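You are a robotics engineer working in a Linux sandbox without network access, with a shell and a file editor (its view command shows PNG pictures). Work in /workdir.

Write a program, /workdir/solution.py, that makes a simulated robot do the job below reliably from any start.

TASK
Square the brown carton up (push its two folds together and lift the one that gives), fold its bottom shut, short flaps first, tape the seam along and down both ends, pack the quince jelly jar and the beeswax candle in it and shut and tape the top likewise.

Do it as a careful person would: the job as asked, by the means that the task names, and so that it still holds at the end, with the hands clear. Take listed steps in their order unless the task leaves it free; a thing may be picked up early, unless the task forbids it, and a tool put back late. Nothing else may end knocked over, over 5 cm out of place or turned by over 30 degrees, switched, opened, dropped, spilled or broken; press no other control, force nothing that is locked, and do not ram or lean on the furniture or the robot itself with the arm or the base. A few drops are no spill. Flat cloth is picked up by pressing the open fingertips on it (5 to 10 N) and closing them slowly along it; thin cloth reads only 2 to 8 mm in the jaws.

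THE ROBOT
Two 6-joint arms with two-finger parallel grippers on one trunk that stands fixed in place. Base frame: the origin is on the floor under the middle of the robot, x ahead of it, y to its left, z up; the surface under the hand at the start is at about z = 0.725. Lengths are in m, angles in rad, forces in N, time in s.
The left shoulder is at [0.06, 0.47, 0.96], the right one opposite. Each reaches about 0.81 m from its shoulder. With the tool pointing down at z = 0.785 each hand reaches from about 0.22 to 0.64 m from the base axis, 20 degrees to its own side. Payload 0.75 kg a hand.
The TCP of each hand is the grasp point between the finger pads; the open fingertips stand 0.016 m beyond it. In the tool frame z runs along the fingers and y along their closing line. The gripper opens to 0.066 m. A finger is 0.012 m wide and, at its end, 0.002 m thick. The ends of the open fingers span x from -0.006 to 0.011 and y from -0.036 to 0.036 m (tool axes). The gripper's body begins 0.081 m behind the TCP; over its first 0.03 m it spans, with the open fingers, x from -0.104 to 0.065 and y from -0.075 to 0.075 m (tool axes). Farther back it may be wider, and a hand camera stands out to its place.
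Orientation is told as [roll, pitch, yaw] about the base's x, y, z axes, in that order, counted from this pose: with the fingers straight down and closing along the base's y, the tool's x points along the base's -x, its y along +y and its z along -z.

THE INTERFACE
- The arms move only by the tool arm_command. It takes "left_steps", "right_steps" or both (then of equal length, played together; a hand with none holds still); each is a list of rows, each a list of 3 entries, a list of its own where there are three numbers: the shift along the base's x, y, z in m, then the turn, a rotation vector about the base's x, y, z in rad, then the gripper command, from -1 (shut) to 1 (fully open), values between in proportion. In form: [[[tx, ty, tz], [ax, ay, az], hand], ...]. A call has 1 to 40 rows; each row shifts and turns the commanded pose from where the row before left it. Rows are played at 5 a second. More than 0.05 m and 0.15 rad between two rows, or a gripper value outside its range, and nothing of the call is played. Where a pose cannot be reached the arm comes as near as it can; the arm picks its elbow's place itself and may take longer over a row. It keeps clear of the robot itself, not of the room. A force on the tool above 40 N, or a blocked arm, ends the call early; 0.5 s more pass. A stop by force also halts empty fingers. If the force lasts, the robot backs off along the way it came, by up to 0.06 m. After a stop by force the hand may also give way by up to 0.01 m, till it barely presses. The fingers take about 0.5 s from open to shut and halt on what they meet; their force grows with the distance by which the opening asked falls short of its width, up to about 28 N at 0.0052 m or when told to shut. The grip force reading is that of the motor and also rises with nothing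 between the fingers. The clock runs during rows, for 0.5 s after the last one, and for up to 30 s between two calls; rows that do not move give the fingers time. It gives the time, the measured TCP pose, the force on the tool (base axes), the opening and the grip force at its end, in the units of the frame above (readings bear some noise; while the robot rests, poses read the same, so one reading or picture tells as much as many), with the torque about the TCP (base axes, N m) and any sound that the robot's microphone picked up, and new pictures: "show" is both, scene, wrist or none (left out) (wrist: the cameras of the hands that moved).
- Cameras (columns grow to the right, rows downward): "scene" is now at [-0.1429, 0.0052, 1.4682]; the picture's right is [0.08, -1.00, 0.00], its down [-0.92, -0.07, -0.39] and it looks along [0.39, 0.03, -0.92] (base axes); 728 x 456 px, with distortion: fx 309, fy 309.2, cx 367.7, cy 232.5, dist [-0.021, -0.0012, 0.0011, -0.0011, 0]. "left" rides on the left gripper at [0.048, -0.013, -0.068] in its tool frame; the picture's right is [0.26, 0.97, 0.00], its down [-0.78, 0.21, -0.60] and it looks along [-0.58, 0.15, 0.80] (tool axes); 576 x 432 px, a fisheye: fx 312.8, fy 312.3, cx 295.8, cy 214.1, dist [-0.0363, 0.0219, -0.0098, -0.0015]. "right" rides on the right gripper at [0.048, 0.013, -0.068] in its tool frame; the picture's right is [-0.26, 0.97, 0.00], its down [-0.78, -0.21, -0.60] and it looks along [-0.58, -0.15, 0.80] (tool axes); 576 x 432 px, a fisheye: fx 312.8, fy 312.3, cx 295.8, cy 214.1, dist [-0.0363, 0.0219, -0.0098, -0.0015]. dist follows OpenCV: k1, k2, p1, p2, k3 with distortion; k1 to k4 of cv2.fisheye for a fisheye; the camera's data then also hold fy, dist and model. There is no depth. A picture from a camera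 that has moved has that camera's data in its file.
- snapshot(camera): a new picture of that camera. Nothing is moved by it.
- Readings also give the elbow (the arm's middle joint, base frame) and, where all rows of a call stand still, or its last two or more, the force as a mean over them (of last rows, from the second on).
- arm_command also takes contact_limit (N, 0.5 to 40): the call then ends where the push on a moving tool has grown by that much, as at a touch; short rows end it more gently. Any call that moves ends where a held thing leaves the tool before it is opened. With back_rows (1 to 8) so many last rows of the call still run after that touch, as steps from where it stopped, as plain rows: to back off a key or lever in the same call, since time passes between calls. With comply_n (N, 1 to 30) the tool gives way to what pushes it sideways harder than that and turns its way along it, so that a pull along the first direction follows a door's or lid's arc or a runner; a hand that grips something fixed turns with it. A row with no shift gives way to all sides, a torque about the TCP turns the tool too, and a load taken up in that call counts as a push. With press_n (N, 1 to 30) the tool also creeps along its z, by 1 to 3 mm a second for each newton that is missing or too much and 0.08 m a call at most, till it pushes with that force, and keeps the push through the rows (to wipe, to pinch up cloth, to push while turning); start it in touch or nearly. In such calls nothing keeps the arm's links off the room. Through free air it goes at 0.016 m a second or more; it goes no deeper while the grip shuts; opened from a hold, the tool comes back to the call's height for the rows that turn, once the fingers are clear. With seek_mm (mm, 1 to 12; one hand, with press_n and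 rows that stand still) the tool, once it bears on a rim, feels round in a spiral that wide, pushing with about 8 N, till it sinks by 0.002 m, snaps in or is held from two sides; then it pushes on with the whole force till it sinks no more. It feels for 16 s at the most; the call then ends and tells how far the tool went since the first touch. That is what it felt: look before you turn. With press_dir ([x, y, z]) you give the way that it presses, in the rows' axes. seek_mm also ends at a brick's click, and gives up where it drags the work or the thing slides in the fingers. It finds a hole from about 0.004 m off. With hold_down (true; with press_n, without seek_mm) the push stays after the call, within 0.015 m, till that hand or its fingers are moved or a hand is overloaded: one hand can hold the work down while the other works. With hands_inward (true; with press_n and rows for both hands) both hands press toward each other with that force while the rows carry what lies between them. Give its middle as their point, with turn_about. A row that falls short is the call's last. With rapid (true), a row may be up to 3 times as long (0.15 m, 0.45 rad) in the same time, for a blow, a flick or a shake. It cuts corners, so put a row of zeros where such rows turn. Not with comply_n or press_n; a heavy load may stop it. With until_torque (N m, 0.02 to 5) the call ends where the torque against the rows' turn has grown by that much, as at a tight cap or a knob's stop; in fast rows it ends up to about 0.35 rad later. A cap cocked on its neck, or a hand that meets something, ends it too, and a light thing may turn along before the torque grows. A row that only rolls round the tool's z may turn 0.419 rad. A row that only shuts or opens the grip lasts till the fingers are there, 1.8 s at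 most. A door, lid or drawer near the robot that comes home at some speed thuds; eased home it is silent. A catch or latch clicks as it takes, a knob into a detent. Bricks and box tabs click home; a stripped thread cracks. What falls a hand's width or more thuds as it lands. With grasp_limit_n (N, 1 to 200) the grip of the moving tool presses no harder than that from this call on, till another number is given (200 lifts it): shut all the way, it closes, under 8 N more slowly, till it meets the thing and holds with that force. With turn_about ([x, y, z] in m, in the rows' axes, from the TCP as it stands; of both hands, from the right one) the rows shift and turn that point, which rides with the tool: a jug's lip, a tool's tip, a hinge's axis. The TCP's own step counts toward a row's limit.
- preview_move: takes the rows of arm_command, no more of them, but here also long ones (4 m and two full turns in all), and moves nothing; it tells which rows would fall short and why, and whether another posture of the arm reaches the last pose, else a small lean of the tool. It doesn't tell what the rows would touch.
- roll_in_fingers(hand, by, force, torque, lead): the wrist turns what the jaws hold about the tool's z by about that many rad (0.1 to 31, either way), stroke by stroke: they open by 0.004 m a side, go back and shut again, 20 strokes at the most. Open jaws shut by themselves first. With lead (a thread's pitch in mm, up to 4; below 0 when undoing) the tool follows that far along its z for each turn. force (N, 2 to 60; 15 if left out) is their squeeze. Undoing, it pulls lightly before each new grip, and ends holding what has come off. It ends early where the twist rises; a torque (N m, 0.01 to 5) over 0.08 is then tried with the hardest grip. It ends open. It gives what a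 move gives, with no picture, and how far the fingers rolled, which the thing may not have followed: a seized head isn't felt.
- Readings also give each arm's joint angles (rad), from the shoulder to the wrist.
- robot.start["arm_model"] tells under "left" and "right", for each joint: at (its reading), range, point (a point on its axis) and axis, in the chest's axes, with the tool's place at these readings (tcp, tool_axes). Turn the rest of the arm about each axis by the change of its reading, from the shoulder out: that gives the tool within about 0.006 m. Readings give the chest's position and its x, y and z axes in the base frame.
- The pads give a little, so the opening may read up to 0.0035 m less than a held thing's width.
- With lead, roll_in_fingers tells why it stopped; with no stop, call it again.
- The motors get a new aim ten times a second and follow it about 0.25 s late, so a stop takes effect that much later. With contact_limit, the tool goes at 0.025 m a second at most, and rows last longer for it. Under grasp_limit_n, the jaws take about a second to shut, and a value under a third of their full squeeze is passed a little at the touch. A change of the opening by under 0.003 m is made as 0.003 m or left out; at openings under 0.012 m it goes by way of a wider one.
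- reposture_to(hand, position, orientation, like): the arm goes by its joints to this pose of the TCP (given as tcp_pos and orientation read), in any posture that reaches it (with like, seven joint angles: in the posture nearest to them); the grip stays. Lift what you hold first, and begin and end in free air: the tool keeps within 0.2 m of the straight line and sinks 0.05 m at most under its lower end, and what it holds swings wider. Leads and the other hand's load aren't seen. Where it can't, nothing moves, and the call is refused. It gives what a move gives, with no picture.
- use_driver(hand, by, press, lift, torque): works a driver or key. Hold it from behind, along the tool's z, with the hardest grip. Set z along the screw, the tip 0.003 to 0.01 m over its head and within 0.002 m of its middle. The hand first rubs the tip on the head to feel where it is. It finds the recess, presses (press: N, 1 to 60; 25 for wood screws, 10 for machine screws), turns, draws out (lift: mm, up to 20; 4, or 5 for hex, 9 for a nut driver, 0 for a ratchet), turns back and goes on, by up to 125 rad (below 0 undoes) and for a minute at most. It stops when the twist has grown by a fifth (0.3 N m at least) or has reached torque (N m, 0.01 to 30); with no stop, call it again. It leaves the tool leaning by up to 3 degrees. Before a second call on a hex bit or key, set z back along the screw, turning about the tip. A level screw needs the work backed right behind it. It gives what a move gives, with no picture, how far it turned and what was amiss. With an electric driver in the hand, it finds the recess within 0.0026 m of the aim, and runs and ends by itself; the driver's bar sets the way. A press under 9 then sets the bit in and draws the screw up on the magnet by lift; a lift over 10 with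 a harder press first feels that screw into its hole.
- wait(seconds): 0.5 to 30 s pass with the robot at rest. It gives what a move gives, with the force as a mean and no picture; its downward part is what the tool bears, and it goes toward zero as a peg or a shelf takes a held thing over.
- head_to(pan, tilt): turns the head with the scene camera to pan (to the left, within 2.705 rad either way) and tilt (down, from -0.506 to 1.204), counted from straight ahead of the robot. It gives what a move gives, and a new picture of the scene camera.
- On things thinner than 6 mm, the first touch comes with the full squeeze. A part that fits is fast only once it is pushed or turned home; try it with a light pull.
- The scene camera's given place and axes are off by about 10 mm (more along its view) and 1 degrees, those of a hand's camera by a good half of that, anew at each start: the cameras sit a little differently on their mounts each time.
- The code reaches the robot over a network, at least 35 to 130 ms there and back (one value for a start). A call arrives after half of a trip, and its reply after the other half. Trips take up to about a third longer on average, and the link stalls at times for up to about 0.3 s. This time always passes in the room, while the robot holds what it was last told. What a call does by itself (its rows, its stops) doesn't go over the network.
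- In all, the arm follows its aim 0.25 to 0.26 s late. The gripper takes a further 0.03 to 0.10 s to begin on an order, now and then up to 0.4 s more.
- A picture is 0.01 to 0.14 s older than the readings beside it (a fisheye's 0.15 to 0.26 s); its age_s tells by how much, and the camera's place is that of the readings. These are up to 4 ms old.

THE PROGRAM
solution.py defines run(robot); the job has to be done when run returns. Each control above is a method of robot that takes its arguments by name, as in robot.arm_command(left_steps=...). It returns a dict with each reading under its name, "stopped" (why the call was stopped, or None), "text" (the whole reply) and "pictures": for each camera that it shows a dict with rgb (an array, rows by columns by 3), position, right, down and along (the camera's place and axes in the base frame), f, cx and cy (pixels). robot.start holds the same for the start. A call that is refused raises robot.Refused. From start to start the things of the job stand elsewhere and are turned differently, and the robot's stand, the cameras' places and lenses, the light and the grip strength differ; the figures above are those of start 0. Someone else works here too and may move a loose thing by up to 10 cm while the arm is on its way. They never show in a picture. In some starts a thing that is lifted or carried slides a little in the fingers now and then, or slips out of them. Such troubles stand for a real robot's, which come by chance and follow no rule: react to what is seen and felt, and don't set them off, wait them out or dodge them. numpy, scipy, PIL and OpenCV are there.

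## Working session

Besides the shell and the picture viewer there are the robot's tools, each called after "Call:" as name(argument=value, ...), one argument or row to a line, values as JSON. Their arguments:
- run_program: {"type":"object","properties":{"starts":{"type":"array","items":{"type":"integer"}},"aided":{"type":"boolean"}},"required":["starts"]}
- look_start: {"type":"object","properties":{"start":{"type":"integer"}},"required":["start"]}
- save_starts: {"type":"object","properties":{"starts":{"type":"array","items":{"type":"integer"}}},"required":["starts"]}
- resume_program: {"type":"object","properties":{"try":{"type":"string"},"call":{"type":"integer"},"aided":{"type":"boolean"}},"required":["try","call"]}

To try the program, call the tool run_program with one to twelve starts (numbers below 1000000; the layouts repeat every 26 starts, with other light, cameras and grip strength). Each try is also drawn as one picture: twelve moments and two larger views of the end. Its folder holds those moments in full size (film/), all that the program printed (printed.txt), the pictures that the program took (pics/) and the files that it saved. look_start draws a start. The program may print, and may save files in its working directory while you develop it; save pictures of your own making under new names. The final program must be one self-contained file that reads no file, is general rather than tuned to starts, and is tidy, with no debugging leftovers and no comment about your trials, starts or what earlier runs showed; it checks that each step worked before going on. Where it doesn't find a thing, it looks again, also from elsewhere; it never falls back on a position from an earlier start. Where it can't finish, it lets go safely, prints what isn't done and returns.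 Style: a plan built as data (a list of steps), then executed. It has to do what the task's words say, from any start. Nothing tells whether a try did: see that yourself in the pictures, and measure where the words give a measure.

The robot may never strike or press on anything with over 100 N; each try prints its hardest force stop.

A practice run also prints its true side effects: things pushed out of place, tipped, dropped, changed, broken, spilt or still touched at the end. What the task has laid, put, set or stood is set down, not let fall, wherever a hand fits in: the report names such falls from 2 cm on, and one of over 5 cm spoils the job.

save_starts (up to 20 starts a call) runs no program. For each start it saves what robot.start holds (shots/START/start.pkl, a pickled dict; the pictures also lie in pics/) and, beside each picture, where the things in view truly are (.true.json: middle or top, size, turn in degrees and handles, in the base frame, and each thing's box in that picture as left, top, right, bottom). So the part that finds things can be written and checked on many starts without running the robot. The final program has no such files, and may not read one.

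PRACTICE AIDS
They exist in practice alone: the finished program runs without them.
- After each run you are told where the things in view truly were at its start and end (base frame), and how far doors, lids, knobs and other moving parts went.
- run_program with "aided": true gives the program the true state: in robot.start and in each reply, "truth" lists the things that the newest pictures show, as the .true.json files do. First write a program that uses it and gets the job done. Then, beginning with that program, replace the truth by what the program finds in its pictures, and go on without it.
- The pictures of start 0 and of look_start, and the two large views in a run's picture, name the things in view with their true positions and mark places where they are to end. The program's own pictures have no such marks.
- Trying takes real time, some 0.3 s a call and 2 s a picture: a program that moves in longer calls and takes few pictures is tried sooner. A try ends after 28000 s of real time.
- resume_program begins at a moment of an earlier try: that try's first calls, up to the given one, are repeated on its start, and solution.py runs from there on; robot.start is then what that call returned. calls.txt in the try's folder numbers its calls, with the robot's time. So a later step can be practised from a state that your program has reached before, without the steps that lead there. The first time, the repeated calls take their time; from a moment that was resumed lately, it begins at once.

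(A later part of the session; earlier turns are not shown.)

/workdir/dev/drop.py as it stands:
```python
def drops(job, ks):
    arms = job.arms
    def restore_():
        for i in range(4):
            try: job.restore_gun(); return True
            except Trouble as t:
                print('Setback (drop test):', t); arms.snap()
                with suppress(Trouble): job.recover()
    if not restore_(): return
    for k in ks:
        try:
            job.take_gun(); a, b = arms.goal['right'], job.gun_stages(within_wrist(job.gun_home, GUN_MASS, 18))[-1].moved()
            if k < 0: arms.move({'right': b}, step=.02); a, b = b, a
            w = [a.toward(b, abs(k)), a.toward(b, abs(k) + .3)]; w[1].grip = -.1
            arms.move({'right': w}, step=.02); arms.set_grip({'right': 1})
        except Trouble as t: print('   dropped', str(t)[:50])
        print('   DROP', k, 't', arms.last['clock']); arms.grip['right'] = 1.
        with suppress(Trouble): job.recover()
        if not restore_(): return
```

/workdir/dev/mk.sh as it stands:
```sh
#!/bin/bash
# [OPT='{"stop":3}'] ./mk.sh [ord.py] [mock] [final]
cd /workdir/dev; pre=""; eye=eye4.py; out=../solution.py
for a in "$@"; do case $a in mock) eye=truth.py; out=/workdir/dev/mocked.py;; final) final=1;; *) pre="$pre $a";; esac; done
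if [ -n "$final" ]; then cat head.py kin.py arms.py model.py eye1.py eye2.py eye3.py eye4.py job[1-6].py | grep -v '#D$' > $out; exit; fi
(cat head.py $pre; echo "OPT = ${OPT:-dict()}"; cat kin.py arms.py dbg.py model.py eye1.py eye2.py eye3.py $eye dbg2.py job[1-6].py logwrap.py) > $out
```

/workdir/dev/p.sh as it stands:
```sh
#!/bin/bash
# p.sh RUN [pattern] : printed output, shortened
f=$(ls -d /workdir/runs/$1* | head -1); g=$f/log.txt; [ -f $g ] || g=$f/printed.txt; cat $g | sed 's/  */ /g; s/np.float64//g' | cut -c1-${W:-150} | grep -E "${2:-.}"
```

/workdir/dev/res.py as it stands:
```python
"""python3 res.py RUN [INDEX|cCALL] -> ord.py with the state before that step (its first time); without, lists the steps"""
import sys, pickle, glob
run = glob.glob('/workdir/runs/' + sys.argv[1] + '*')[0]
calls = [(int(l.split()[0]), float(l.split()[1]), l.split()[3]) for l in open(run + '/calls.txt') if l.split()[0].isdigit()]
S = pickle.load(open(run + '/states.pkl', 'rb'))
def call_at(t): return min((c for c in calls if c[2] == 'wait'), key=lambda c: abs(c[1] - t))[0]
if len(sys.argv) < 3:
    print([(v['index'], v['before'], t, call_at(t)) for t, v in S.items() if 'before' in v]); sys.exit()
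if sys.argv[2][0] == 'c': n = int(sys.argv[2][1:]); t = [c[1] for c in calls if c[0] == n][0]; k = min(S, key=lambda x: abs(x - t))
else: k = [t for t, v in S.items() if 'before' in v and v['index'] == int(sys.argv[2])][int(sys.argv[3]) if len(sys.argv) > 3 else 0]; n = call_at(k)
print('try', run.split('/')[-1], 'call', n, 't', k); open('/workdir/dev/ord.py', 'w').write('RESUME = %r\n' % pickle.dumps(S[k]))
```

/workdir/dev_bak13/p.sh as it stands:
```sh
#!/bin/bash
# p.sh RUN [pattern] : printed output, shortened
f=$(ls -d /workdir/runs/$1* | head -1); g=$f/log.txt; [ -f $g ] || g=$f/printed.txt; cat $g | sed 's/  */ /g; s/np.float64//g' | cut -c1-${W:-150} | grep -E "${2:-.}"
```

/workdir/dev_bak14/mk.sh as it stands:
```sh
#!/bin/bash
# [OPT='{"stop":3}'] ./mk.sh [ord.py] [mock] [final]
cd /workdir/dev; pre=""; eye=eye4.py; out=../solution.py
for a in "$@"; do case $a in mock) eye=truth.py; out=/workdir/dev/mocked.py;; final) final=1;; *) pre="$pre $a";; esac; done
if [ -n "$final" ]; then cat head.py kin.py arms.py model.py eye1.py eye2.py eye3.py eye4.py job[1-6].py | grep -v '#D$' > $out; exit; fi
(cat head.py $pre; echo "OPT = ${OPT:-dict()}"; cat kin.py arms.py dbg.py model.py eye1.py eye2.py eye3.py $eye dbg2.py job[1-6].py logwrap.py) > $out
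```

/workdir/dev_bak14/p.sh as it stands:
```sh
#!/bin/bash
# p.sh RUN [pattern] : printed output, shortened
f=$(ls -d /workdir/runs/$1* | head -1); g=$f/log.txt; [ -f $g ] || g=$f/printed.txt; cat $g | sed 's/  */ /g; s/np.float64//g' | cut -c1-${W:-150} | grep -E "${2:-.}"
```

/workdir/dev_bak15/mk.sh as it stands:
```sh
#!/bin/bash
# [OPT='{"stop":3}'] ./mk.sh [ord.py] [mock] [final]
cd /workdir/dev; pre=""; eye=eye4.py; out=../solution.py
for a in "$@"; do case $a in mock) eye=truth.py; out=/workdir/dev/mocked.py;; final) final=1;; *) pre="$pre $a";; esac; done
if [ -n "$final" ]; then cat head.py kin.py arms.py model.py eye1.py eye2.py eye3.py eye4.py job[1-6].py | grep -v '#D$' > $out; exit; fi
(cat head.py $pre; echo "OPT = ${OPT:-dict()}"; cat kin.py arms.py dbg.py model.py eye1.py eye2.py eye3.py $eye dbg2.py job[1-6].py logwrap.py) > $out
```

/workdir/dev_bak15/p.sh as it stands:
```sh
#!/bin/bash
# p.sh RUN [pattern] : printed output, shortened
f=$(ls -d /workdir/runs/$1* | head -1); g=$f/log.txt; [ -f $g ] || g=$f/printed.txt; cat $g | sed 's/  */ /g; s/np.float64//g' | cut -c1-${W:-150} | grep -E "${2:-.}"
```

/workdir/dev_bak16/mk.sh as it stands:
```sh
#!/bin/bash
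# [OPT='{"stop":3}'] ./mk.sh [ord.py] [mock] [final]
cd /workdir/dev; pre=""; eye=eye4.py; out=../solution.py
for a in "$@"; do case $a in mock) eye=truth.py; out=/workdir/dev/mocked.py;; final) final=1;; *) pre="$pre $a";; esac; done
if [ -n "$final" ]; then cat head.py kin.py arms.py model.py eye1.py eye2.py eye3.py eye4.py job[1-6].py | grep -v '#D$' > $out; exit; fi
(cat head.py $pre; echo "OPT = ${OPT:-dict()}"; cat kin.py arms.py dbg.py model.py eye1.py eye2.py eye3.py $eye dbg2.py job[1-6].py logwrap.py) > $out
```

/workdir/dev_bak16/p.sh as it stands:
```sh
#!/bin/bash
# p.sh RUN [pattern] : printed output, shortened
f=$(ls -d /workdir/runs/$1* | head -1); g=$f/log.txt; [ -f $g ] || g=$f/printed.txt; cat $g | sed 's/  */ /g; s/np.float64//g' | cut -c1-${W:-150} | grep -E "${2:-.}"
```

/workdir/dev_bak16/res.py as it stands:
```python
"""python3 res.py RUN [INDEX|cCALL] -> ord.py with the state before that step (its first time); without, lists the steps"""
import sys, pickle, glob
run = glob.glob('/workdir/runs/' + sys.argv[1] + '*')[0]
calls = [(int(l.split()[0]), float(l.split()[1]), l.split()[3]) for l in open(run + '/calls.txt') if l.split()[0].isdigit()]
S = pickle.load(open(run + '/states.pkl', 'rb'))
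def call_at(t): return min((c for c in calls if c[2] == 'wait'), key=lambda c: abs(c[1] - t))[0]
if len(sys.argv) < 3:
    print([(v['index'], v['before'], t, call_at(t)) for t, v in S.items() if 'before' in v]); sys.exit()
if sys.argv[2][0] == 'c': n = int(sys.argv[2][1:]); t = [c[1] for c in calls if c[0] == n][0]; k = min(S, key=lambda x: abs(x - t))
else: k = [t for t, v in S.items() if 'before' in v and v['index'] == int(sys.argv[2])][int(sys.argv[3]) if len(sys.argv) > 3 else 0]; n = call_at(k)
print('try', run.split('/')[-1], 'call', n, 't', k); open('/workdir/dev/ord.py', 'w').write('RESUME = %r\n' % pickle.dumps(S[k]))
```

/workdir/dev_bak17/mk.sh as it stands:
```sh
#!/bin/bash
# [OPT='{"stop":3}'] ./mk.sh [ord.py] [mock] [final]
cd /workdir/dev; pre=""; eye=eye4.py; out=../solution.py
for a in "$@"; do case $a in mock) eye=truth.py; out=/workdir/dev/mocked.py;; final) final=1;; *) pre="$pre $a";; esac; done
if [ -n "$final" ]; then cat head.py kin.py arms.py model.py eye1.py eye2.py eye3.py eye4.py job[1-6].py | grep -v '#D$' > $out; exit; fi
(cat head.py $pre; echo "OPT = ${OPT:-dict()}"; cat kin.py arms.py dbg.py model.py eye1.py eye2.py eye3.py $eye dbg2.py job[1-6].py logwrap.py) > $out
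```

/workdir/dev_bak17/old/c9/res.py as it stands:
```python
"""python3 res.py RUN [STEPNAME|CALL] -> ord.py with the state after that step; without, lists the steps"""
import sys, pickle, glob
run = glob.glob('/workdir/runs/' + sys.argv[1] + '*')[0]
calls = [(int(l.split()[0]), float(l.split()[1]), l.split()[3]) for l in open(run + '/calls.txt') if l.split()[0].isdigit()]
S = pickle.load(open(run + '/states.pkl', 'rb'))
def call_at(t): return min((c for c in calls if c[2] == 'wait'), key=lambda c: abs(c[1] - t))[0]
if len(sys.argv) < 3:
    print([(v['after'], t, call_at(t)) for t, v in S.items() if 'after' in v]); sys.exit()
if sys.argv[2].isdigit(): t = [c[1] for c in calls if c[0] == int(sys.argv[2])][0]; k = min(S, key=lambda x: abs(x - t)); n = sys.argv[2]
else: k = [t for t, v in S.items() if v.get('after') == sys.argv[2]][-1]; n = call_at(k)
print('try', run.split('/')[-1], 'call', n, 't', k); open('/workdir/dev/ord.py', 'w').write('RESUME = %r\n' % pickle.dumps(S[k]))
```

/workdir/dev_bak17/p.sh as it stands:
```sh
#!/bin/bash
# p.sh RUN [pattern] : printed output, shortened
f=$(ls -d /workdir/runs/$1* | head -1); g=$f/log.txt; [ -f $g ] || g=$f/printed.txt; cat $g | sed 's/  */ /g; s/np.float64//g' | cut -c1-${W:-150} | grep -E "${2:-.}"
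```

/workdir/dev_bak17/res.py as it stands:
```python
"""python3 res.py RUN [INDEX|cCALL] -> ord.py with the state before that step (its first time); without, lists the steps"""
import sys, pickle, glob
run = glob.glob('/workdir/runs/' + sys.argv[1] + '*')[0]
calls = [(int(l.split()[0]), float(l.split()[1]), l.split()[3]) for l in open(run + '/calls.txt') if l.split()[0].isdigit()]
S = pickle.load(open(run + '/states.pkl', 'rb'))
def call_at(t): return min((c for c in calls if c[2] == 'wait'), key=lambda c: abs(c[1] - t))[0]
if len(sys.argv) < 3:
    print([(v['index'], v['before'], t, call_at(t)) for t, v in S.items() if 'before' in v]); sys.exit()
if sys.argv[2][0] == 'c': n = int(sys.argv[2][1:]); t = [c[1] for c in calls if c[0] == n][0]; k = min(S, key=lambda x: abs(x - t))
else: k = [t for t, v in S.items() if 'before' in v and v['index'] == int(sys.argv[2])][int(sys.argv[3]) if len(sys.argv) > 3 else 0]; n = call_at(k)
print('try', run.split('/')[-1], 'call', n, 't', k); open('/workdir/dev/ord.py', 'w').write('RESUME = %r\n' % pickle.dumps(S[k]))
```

```bash
cd /workdir/dev; W=150 ./p.sh 108 | cut -c1-100 | grep "seen gun\|DROP\|Setback\|not seen" | head -24; python3 res.py 105_start30 16
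```

```text
 seen gun plate [ 0.733 -0.246 0.754] yaw 180 q 3.40 
 seen gun plate [ 0.506 -0.393 0.754] yaw -180 q 3.60 err [-1. -2. 0.] 0 tilt 0
 seen gun plate [ 0.363 -0.373 0.754] yaw -10 q 3.30 err [ 1. -0. 0.] 1 tilt 0
 seen gun plate [ 0.363 -0.373 0.754] yaw -10 q 3.30 err [ 1. -0. 0.] 1 tilt 0
 DROP 0.0 t 1299.4
 seen gun back [ 0.538 -0.393 0.753] yaw -17 q 3.09 err [-0. -0. 3.] -181 tilt 176
Setback (drop test): stopped in row 27 (right hand): the held thing left the tool; the commanded pos
 seen gun plate [ 0.511 -0.377 0.754] yaw -121 q 3.66 err [-1. -3. 0.] 1 tilt 0
 seen gun plate [ 0.368 -0.373 0.754] yaw -10 q 3.30 err [ 1. -0. 0.] 1 tilt 0
try 105_start30 call 360 t 615.5
```

```bash
cd /workdir/dev; OPT='{"start":17,"stop":17,"pre":"drops(job,[0.,.15,.3,.45,.6,-.1,-.3,-.5,-.6,-.7])"}' ./mk.sh ord.py drop.py; python3 -m py_compile ../solution.py
```

```text
(no output)
```

Call:
resume_program(
  try="105_start30",
  call=360,
  aided=true,
)

```text
start 30: the program ran to its end; ended at 2047 s after 671 calls; force stops 1, the hardest at 40 N; side effects: none; picture: runs/109_start30/film.png
truly, at the start (base frame, m): brown carton middle [0.389, 0.033, 0.727], turned -124.0 degrees; quince jelly jar middle [0.434, 0.303, 0.763], turned -93.0 degrees; brown carton inside top [0.352, 0.058, 0.793], turned -124.0 degrees; beeswax candle middle [0.344, 0.308, 0.76], turned -3.0 degrees; brown carton back bottom flap middle [0.246, -0.027, 0.735], turned to 0.0 degrees (shut 90.0, open 0.0); brown carton back wall middle [0.315, -0.074, 0.735], turned to 178.0 degrees (shut 90.0, open 0.0); brown carton front bottom flap middle [0.32, 0.08, 0.727], turned to 0.0 degrees (shut 90.0, open 0.0); brown carton left bottom flap middle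 [0.343, 0.107, 0.733], turned to 0.0 degrees (shut 90.0, open 0.0); brown carton left wall middle [0.409, 0.062, 0.733], turned to 2.0 degrees (shut 90.0, open 0.0); brown carton back top flap middle [0.384, -0.122, 0.735], turned to 0.0 degrees (shut 90.0, open 0.0); brown carton front top flap middle [0.458, -0.015, 0.727], turned to 0.0 degrees (shut 90.0, open 0.0); brown carton left top flap middle [0.474, 0.017, 0.733], turned to 0.0 degrees (shut 90.0, open 0.0); gift tray middle [0.389, 0.306, 0.732], turned -93.0 degrees; green tape gun middle [0.381, -0.32, 0.754], turned 25.0 degrees
truly, at the end (base frame, m): brown carton middle [0.351, -0.106, 0.841], turned -35.0 degrees; quince jelly jar middle [0.434, 0.303, 0.763], turned -93.0 degrees; brown carton inside top [0.389, -0.051, 0.886], turned -35.0 degrees; beeswax candle middle [0.344, 0.308, 0.76], turned -3.0 degrees; green tape gun middle [0.376, -0.31, 0.754], turned 16.0 degrees; gift tray middle [0.389, 0.306, 0.732], turned -93.0 degrees; brown carton front bottom flap middle [0.37, -0.078, 0.892], turned to 90.9 degrees (shut 90.0, open 0.0); brown carton right bottom flap middle [0.451, -0.092, 0.875], turned to 113.0 degrees (shut 90.0, open 0.0); brown carton right wall middle [0.475, -0.111, 0.841], turned to 86.8 degrees (shut 90.0, open 0.0); brown carton front top flap middle [0.351, -0.105, 0.758], turned to 1.7 degrees (shut 90.0, open 0.0); brown carton right top flap middle [0.475, -0.111, 0.762], turned to 0.1 degrees (shut 90.0, open 0.0); brown carton back bottom flap middle [0.414, -0.027, 0.892], turned to 91.1 degrees (shut 90.0, open 0.0); brown carton left bottom flap middle [0.332, -0.014, 0.876], turned to 111.7 degrees (shut 90.0, open 0.0); brown carton left wall middle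 [0.308, 0.005, 0.841], turned to 86.8 degrees (shut 90.0, open 0.0); brown carton back wall middle [0.432, 0.0, 0.841], turned to 93.2 degrees (shut 90.0, open 0.0)
truly, parts that move: brown carton back bottom flap turns from 90 (shut) to 0 (open) degrees: 0 at the start, -1.5 to 91.2 on the way, 91.1 at the end; brown carton back wall turns from 90 (shut) to 0 (open) degrees: 178 at the start, 56.7 to 178 on the way, 93.2 at the end; brown carton front bottom flap turns from 90 (shut) to 0 (open) degrees: 0 at the start, -1.5 to 91.2 on the way, 90.9 at the end; brown carton left bottom flap turns from 90 (shut) to 0 (open) degrees: 0 at the start, 0 to 172 on the way, 111.7 at the end; brown carton left wall turns from 90 (shut) to 0 (open) degrees: 2 at the start, 2 to 123.3 on the way, 86.8 at the end; brown carton back top flap turns from 90 (shut) to 0 (open) degrees: 0 at the start, -1.6 to 7.5 on the way, -0.5 at the end; brown carton front top flap turns from 90 (shut) to 0 (open) degrees: 0 at the start, -3.8 to 3 on the way, 1.7 at the end; brown carton left top flap turns from 90 (shut) to 0 (open) degrees: 0 at the start, 0 to 0.3 on the way, 0.3 at the end
Setback (drop test): stopped in row 1 (right hand): the force on the tool passed its limit at 40 N (the readings are from after the stop); the commanded pose is
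```

```bash
cd /workdir/dev; W=150 ./p.sh 109 | cut -c1-100 | grep "seen gun\|DROP\|Setback\|not seen" | grep -A1 "DROP\|Setback\|not seen" | grep -v "^--" | head -50
```

```text
 DROP 0.0 t 651.2
 seen gun back [ 0.533 -0.405 0.753] yaw -16 q 3.07 err [-3. -1. 3.] -180 tilt 176
 DROP 0.15 t 767.7
 seen gun roll [ 0.554 -0.31 0.784] yaw 153 q 2.49 err [ 44. -12. -103.] 7 tilt 90
Setback (drop test): stopped in row 1 (right hand): the force on the tool passed its limit at 40 N (
 seen gun roll [ 0.601 -0.334 0.784] yaw 148 q 2.71 err [-2. 4. -2.] 2 tilt 90
 DROP 0.3 t 959.0
 seen gun roll [ 0.555 -0.336 0.784] yaw 154 q 2.79 err [-0. -0. -2.] 1 tilt 90
 DROP 0.45 t 1093.0
 seen gun roll [ 0.569 -0.368 0.784] yaw 162 q 2.49 err [-2. -2. -2.] -1 tilt 90
 DROP 0.6 t 1225.4
 seen gun back [ 0.646 -0.411 0.753] yaw 19 q 2.88 err [1. 2. 3.] 180 tilt 175
 DROP -0.1 t 1364.0
 seen gun roll [ 0.474 -0.35 0.784] yaw -169 q 3.29 err [-1. -3. -2.] -0 tilt 90
 DROP -0.3 t 1499.4
 seen gun back [ 0.487 -0.456 0.753] yaw -1 q 3.13 err [-2. -1. 3.] -180 tilt 176
 DROP -0.5 t 1643.8
 seen gun back [ 0.569 -0.51 0.753] yaw 15 q 2.82 err [-0. -1. 3.] 180 tilt 176
 DROP -0.6 t 1794.5
 seen gun roll [ 0.73 -0.34 0.784] yaw 157 q 2.82 err [ 1. 0. -2.] 1 tilt 90
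 DROP -0.7 t 1966.8
 seen gun plate [ 0.701 -0.219 0.754] yaw 133 q 3.12 
```

```bash
cd /workdir/dev; rm -rf ../dev_bak17; cp -r ../dev ../dev_bak17; OPT='{"setbacks":8}' ./mk.sh; python3 -m py_compile ../solution.py
```

```text
(no output)
```

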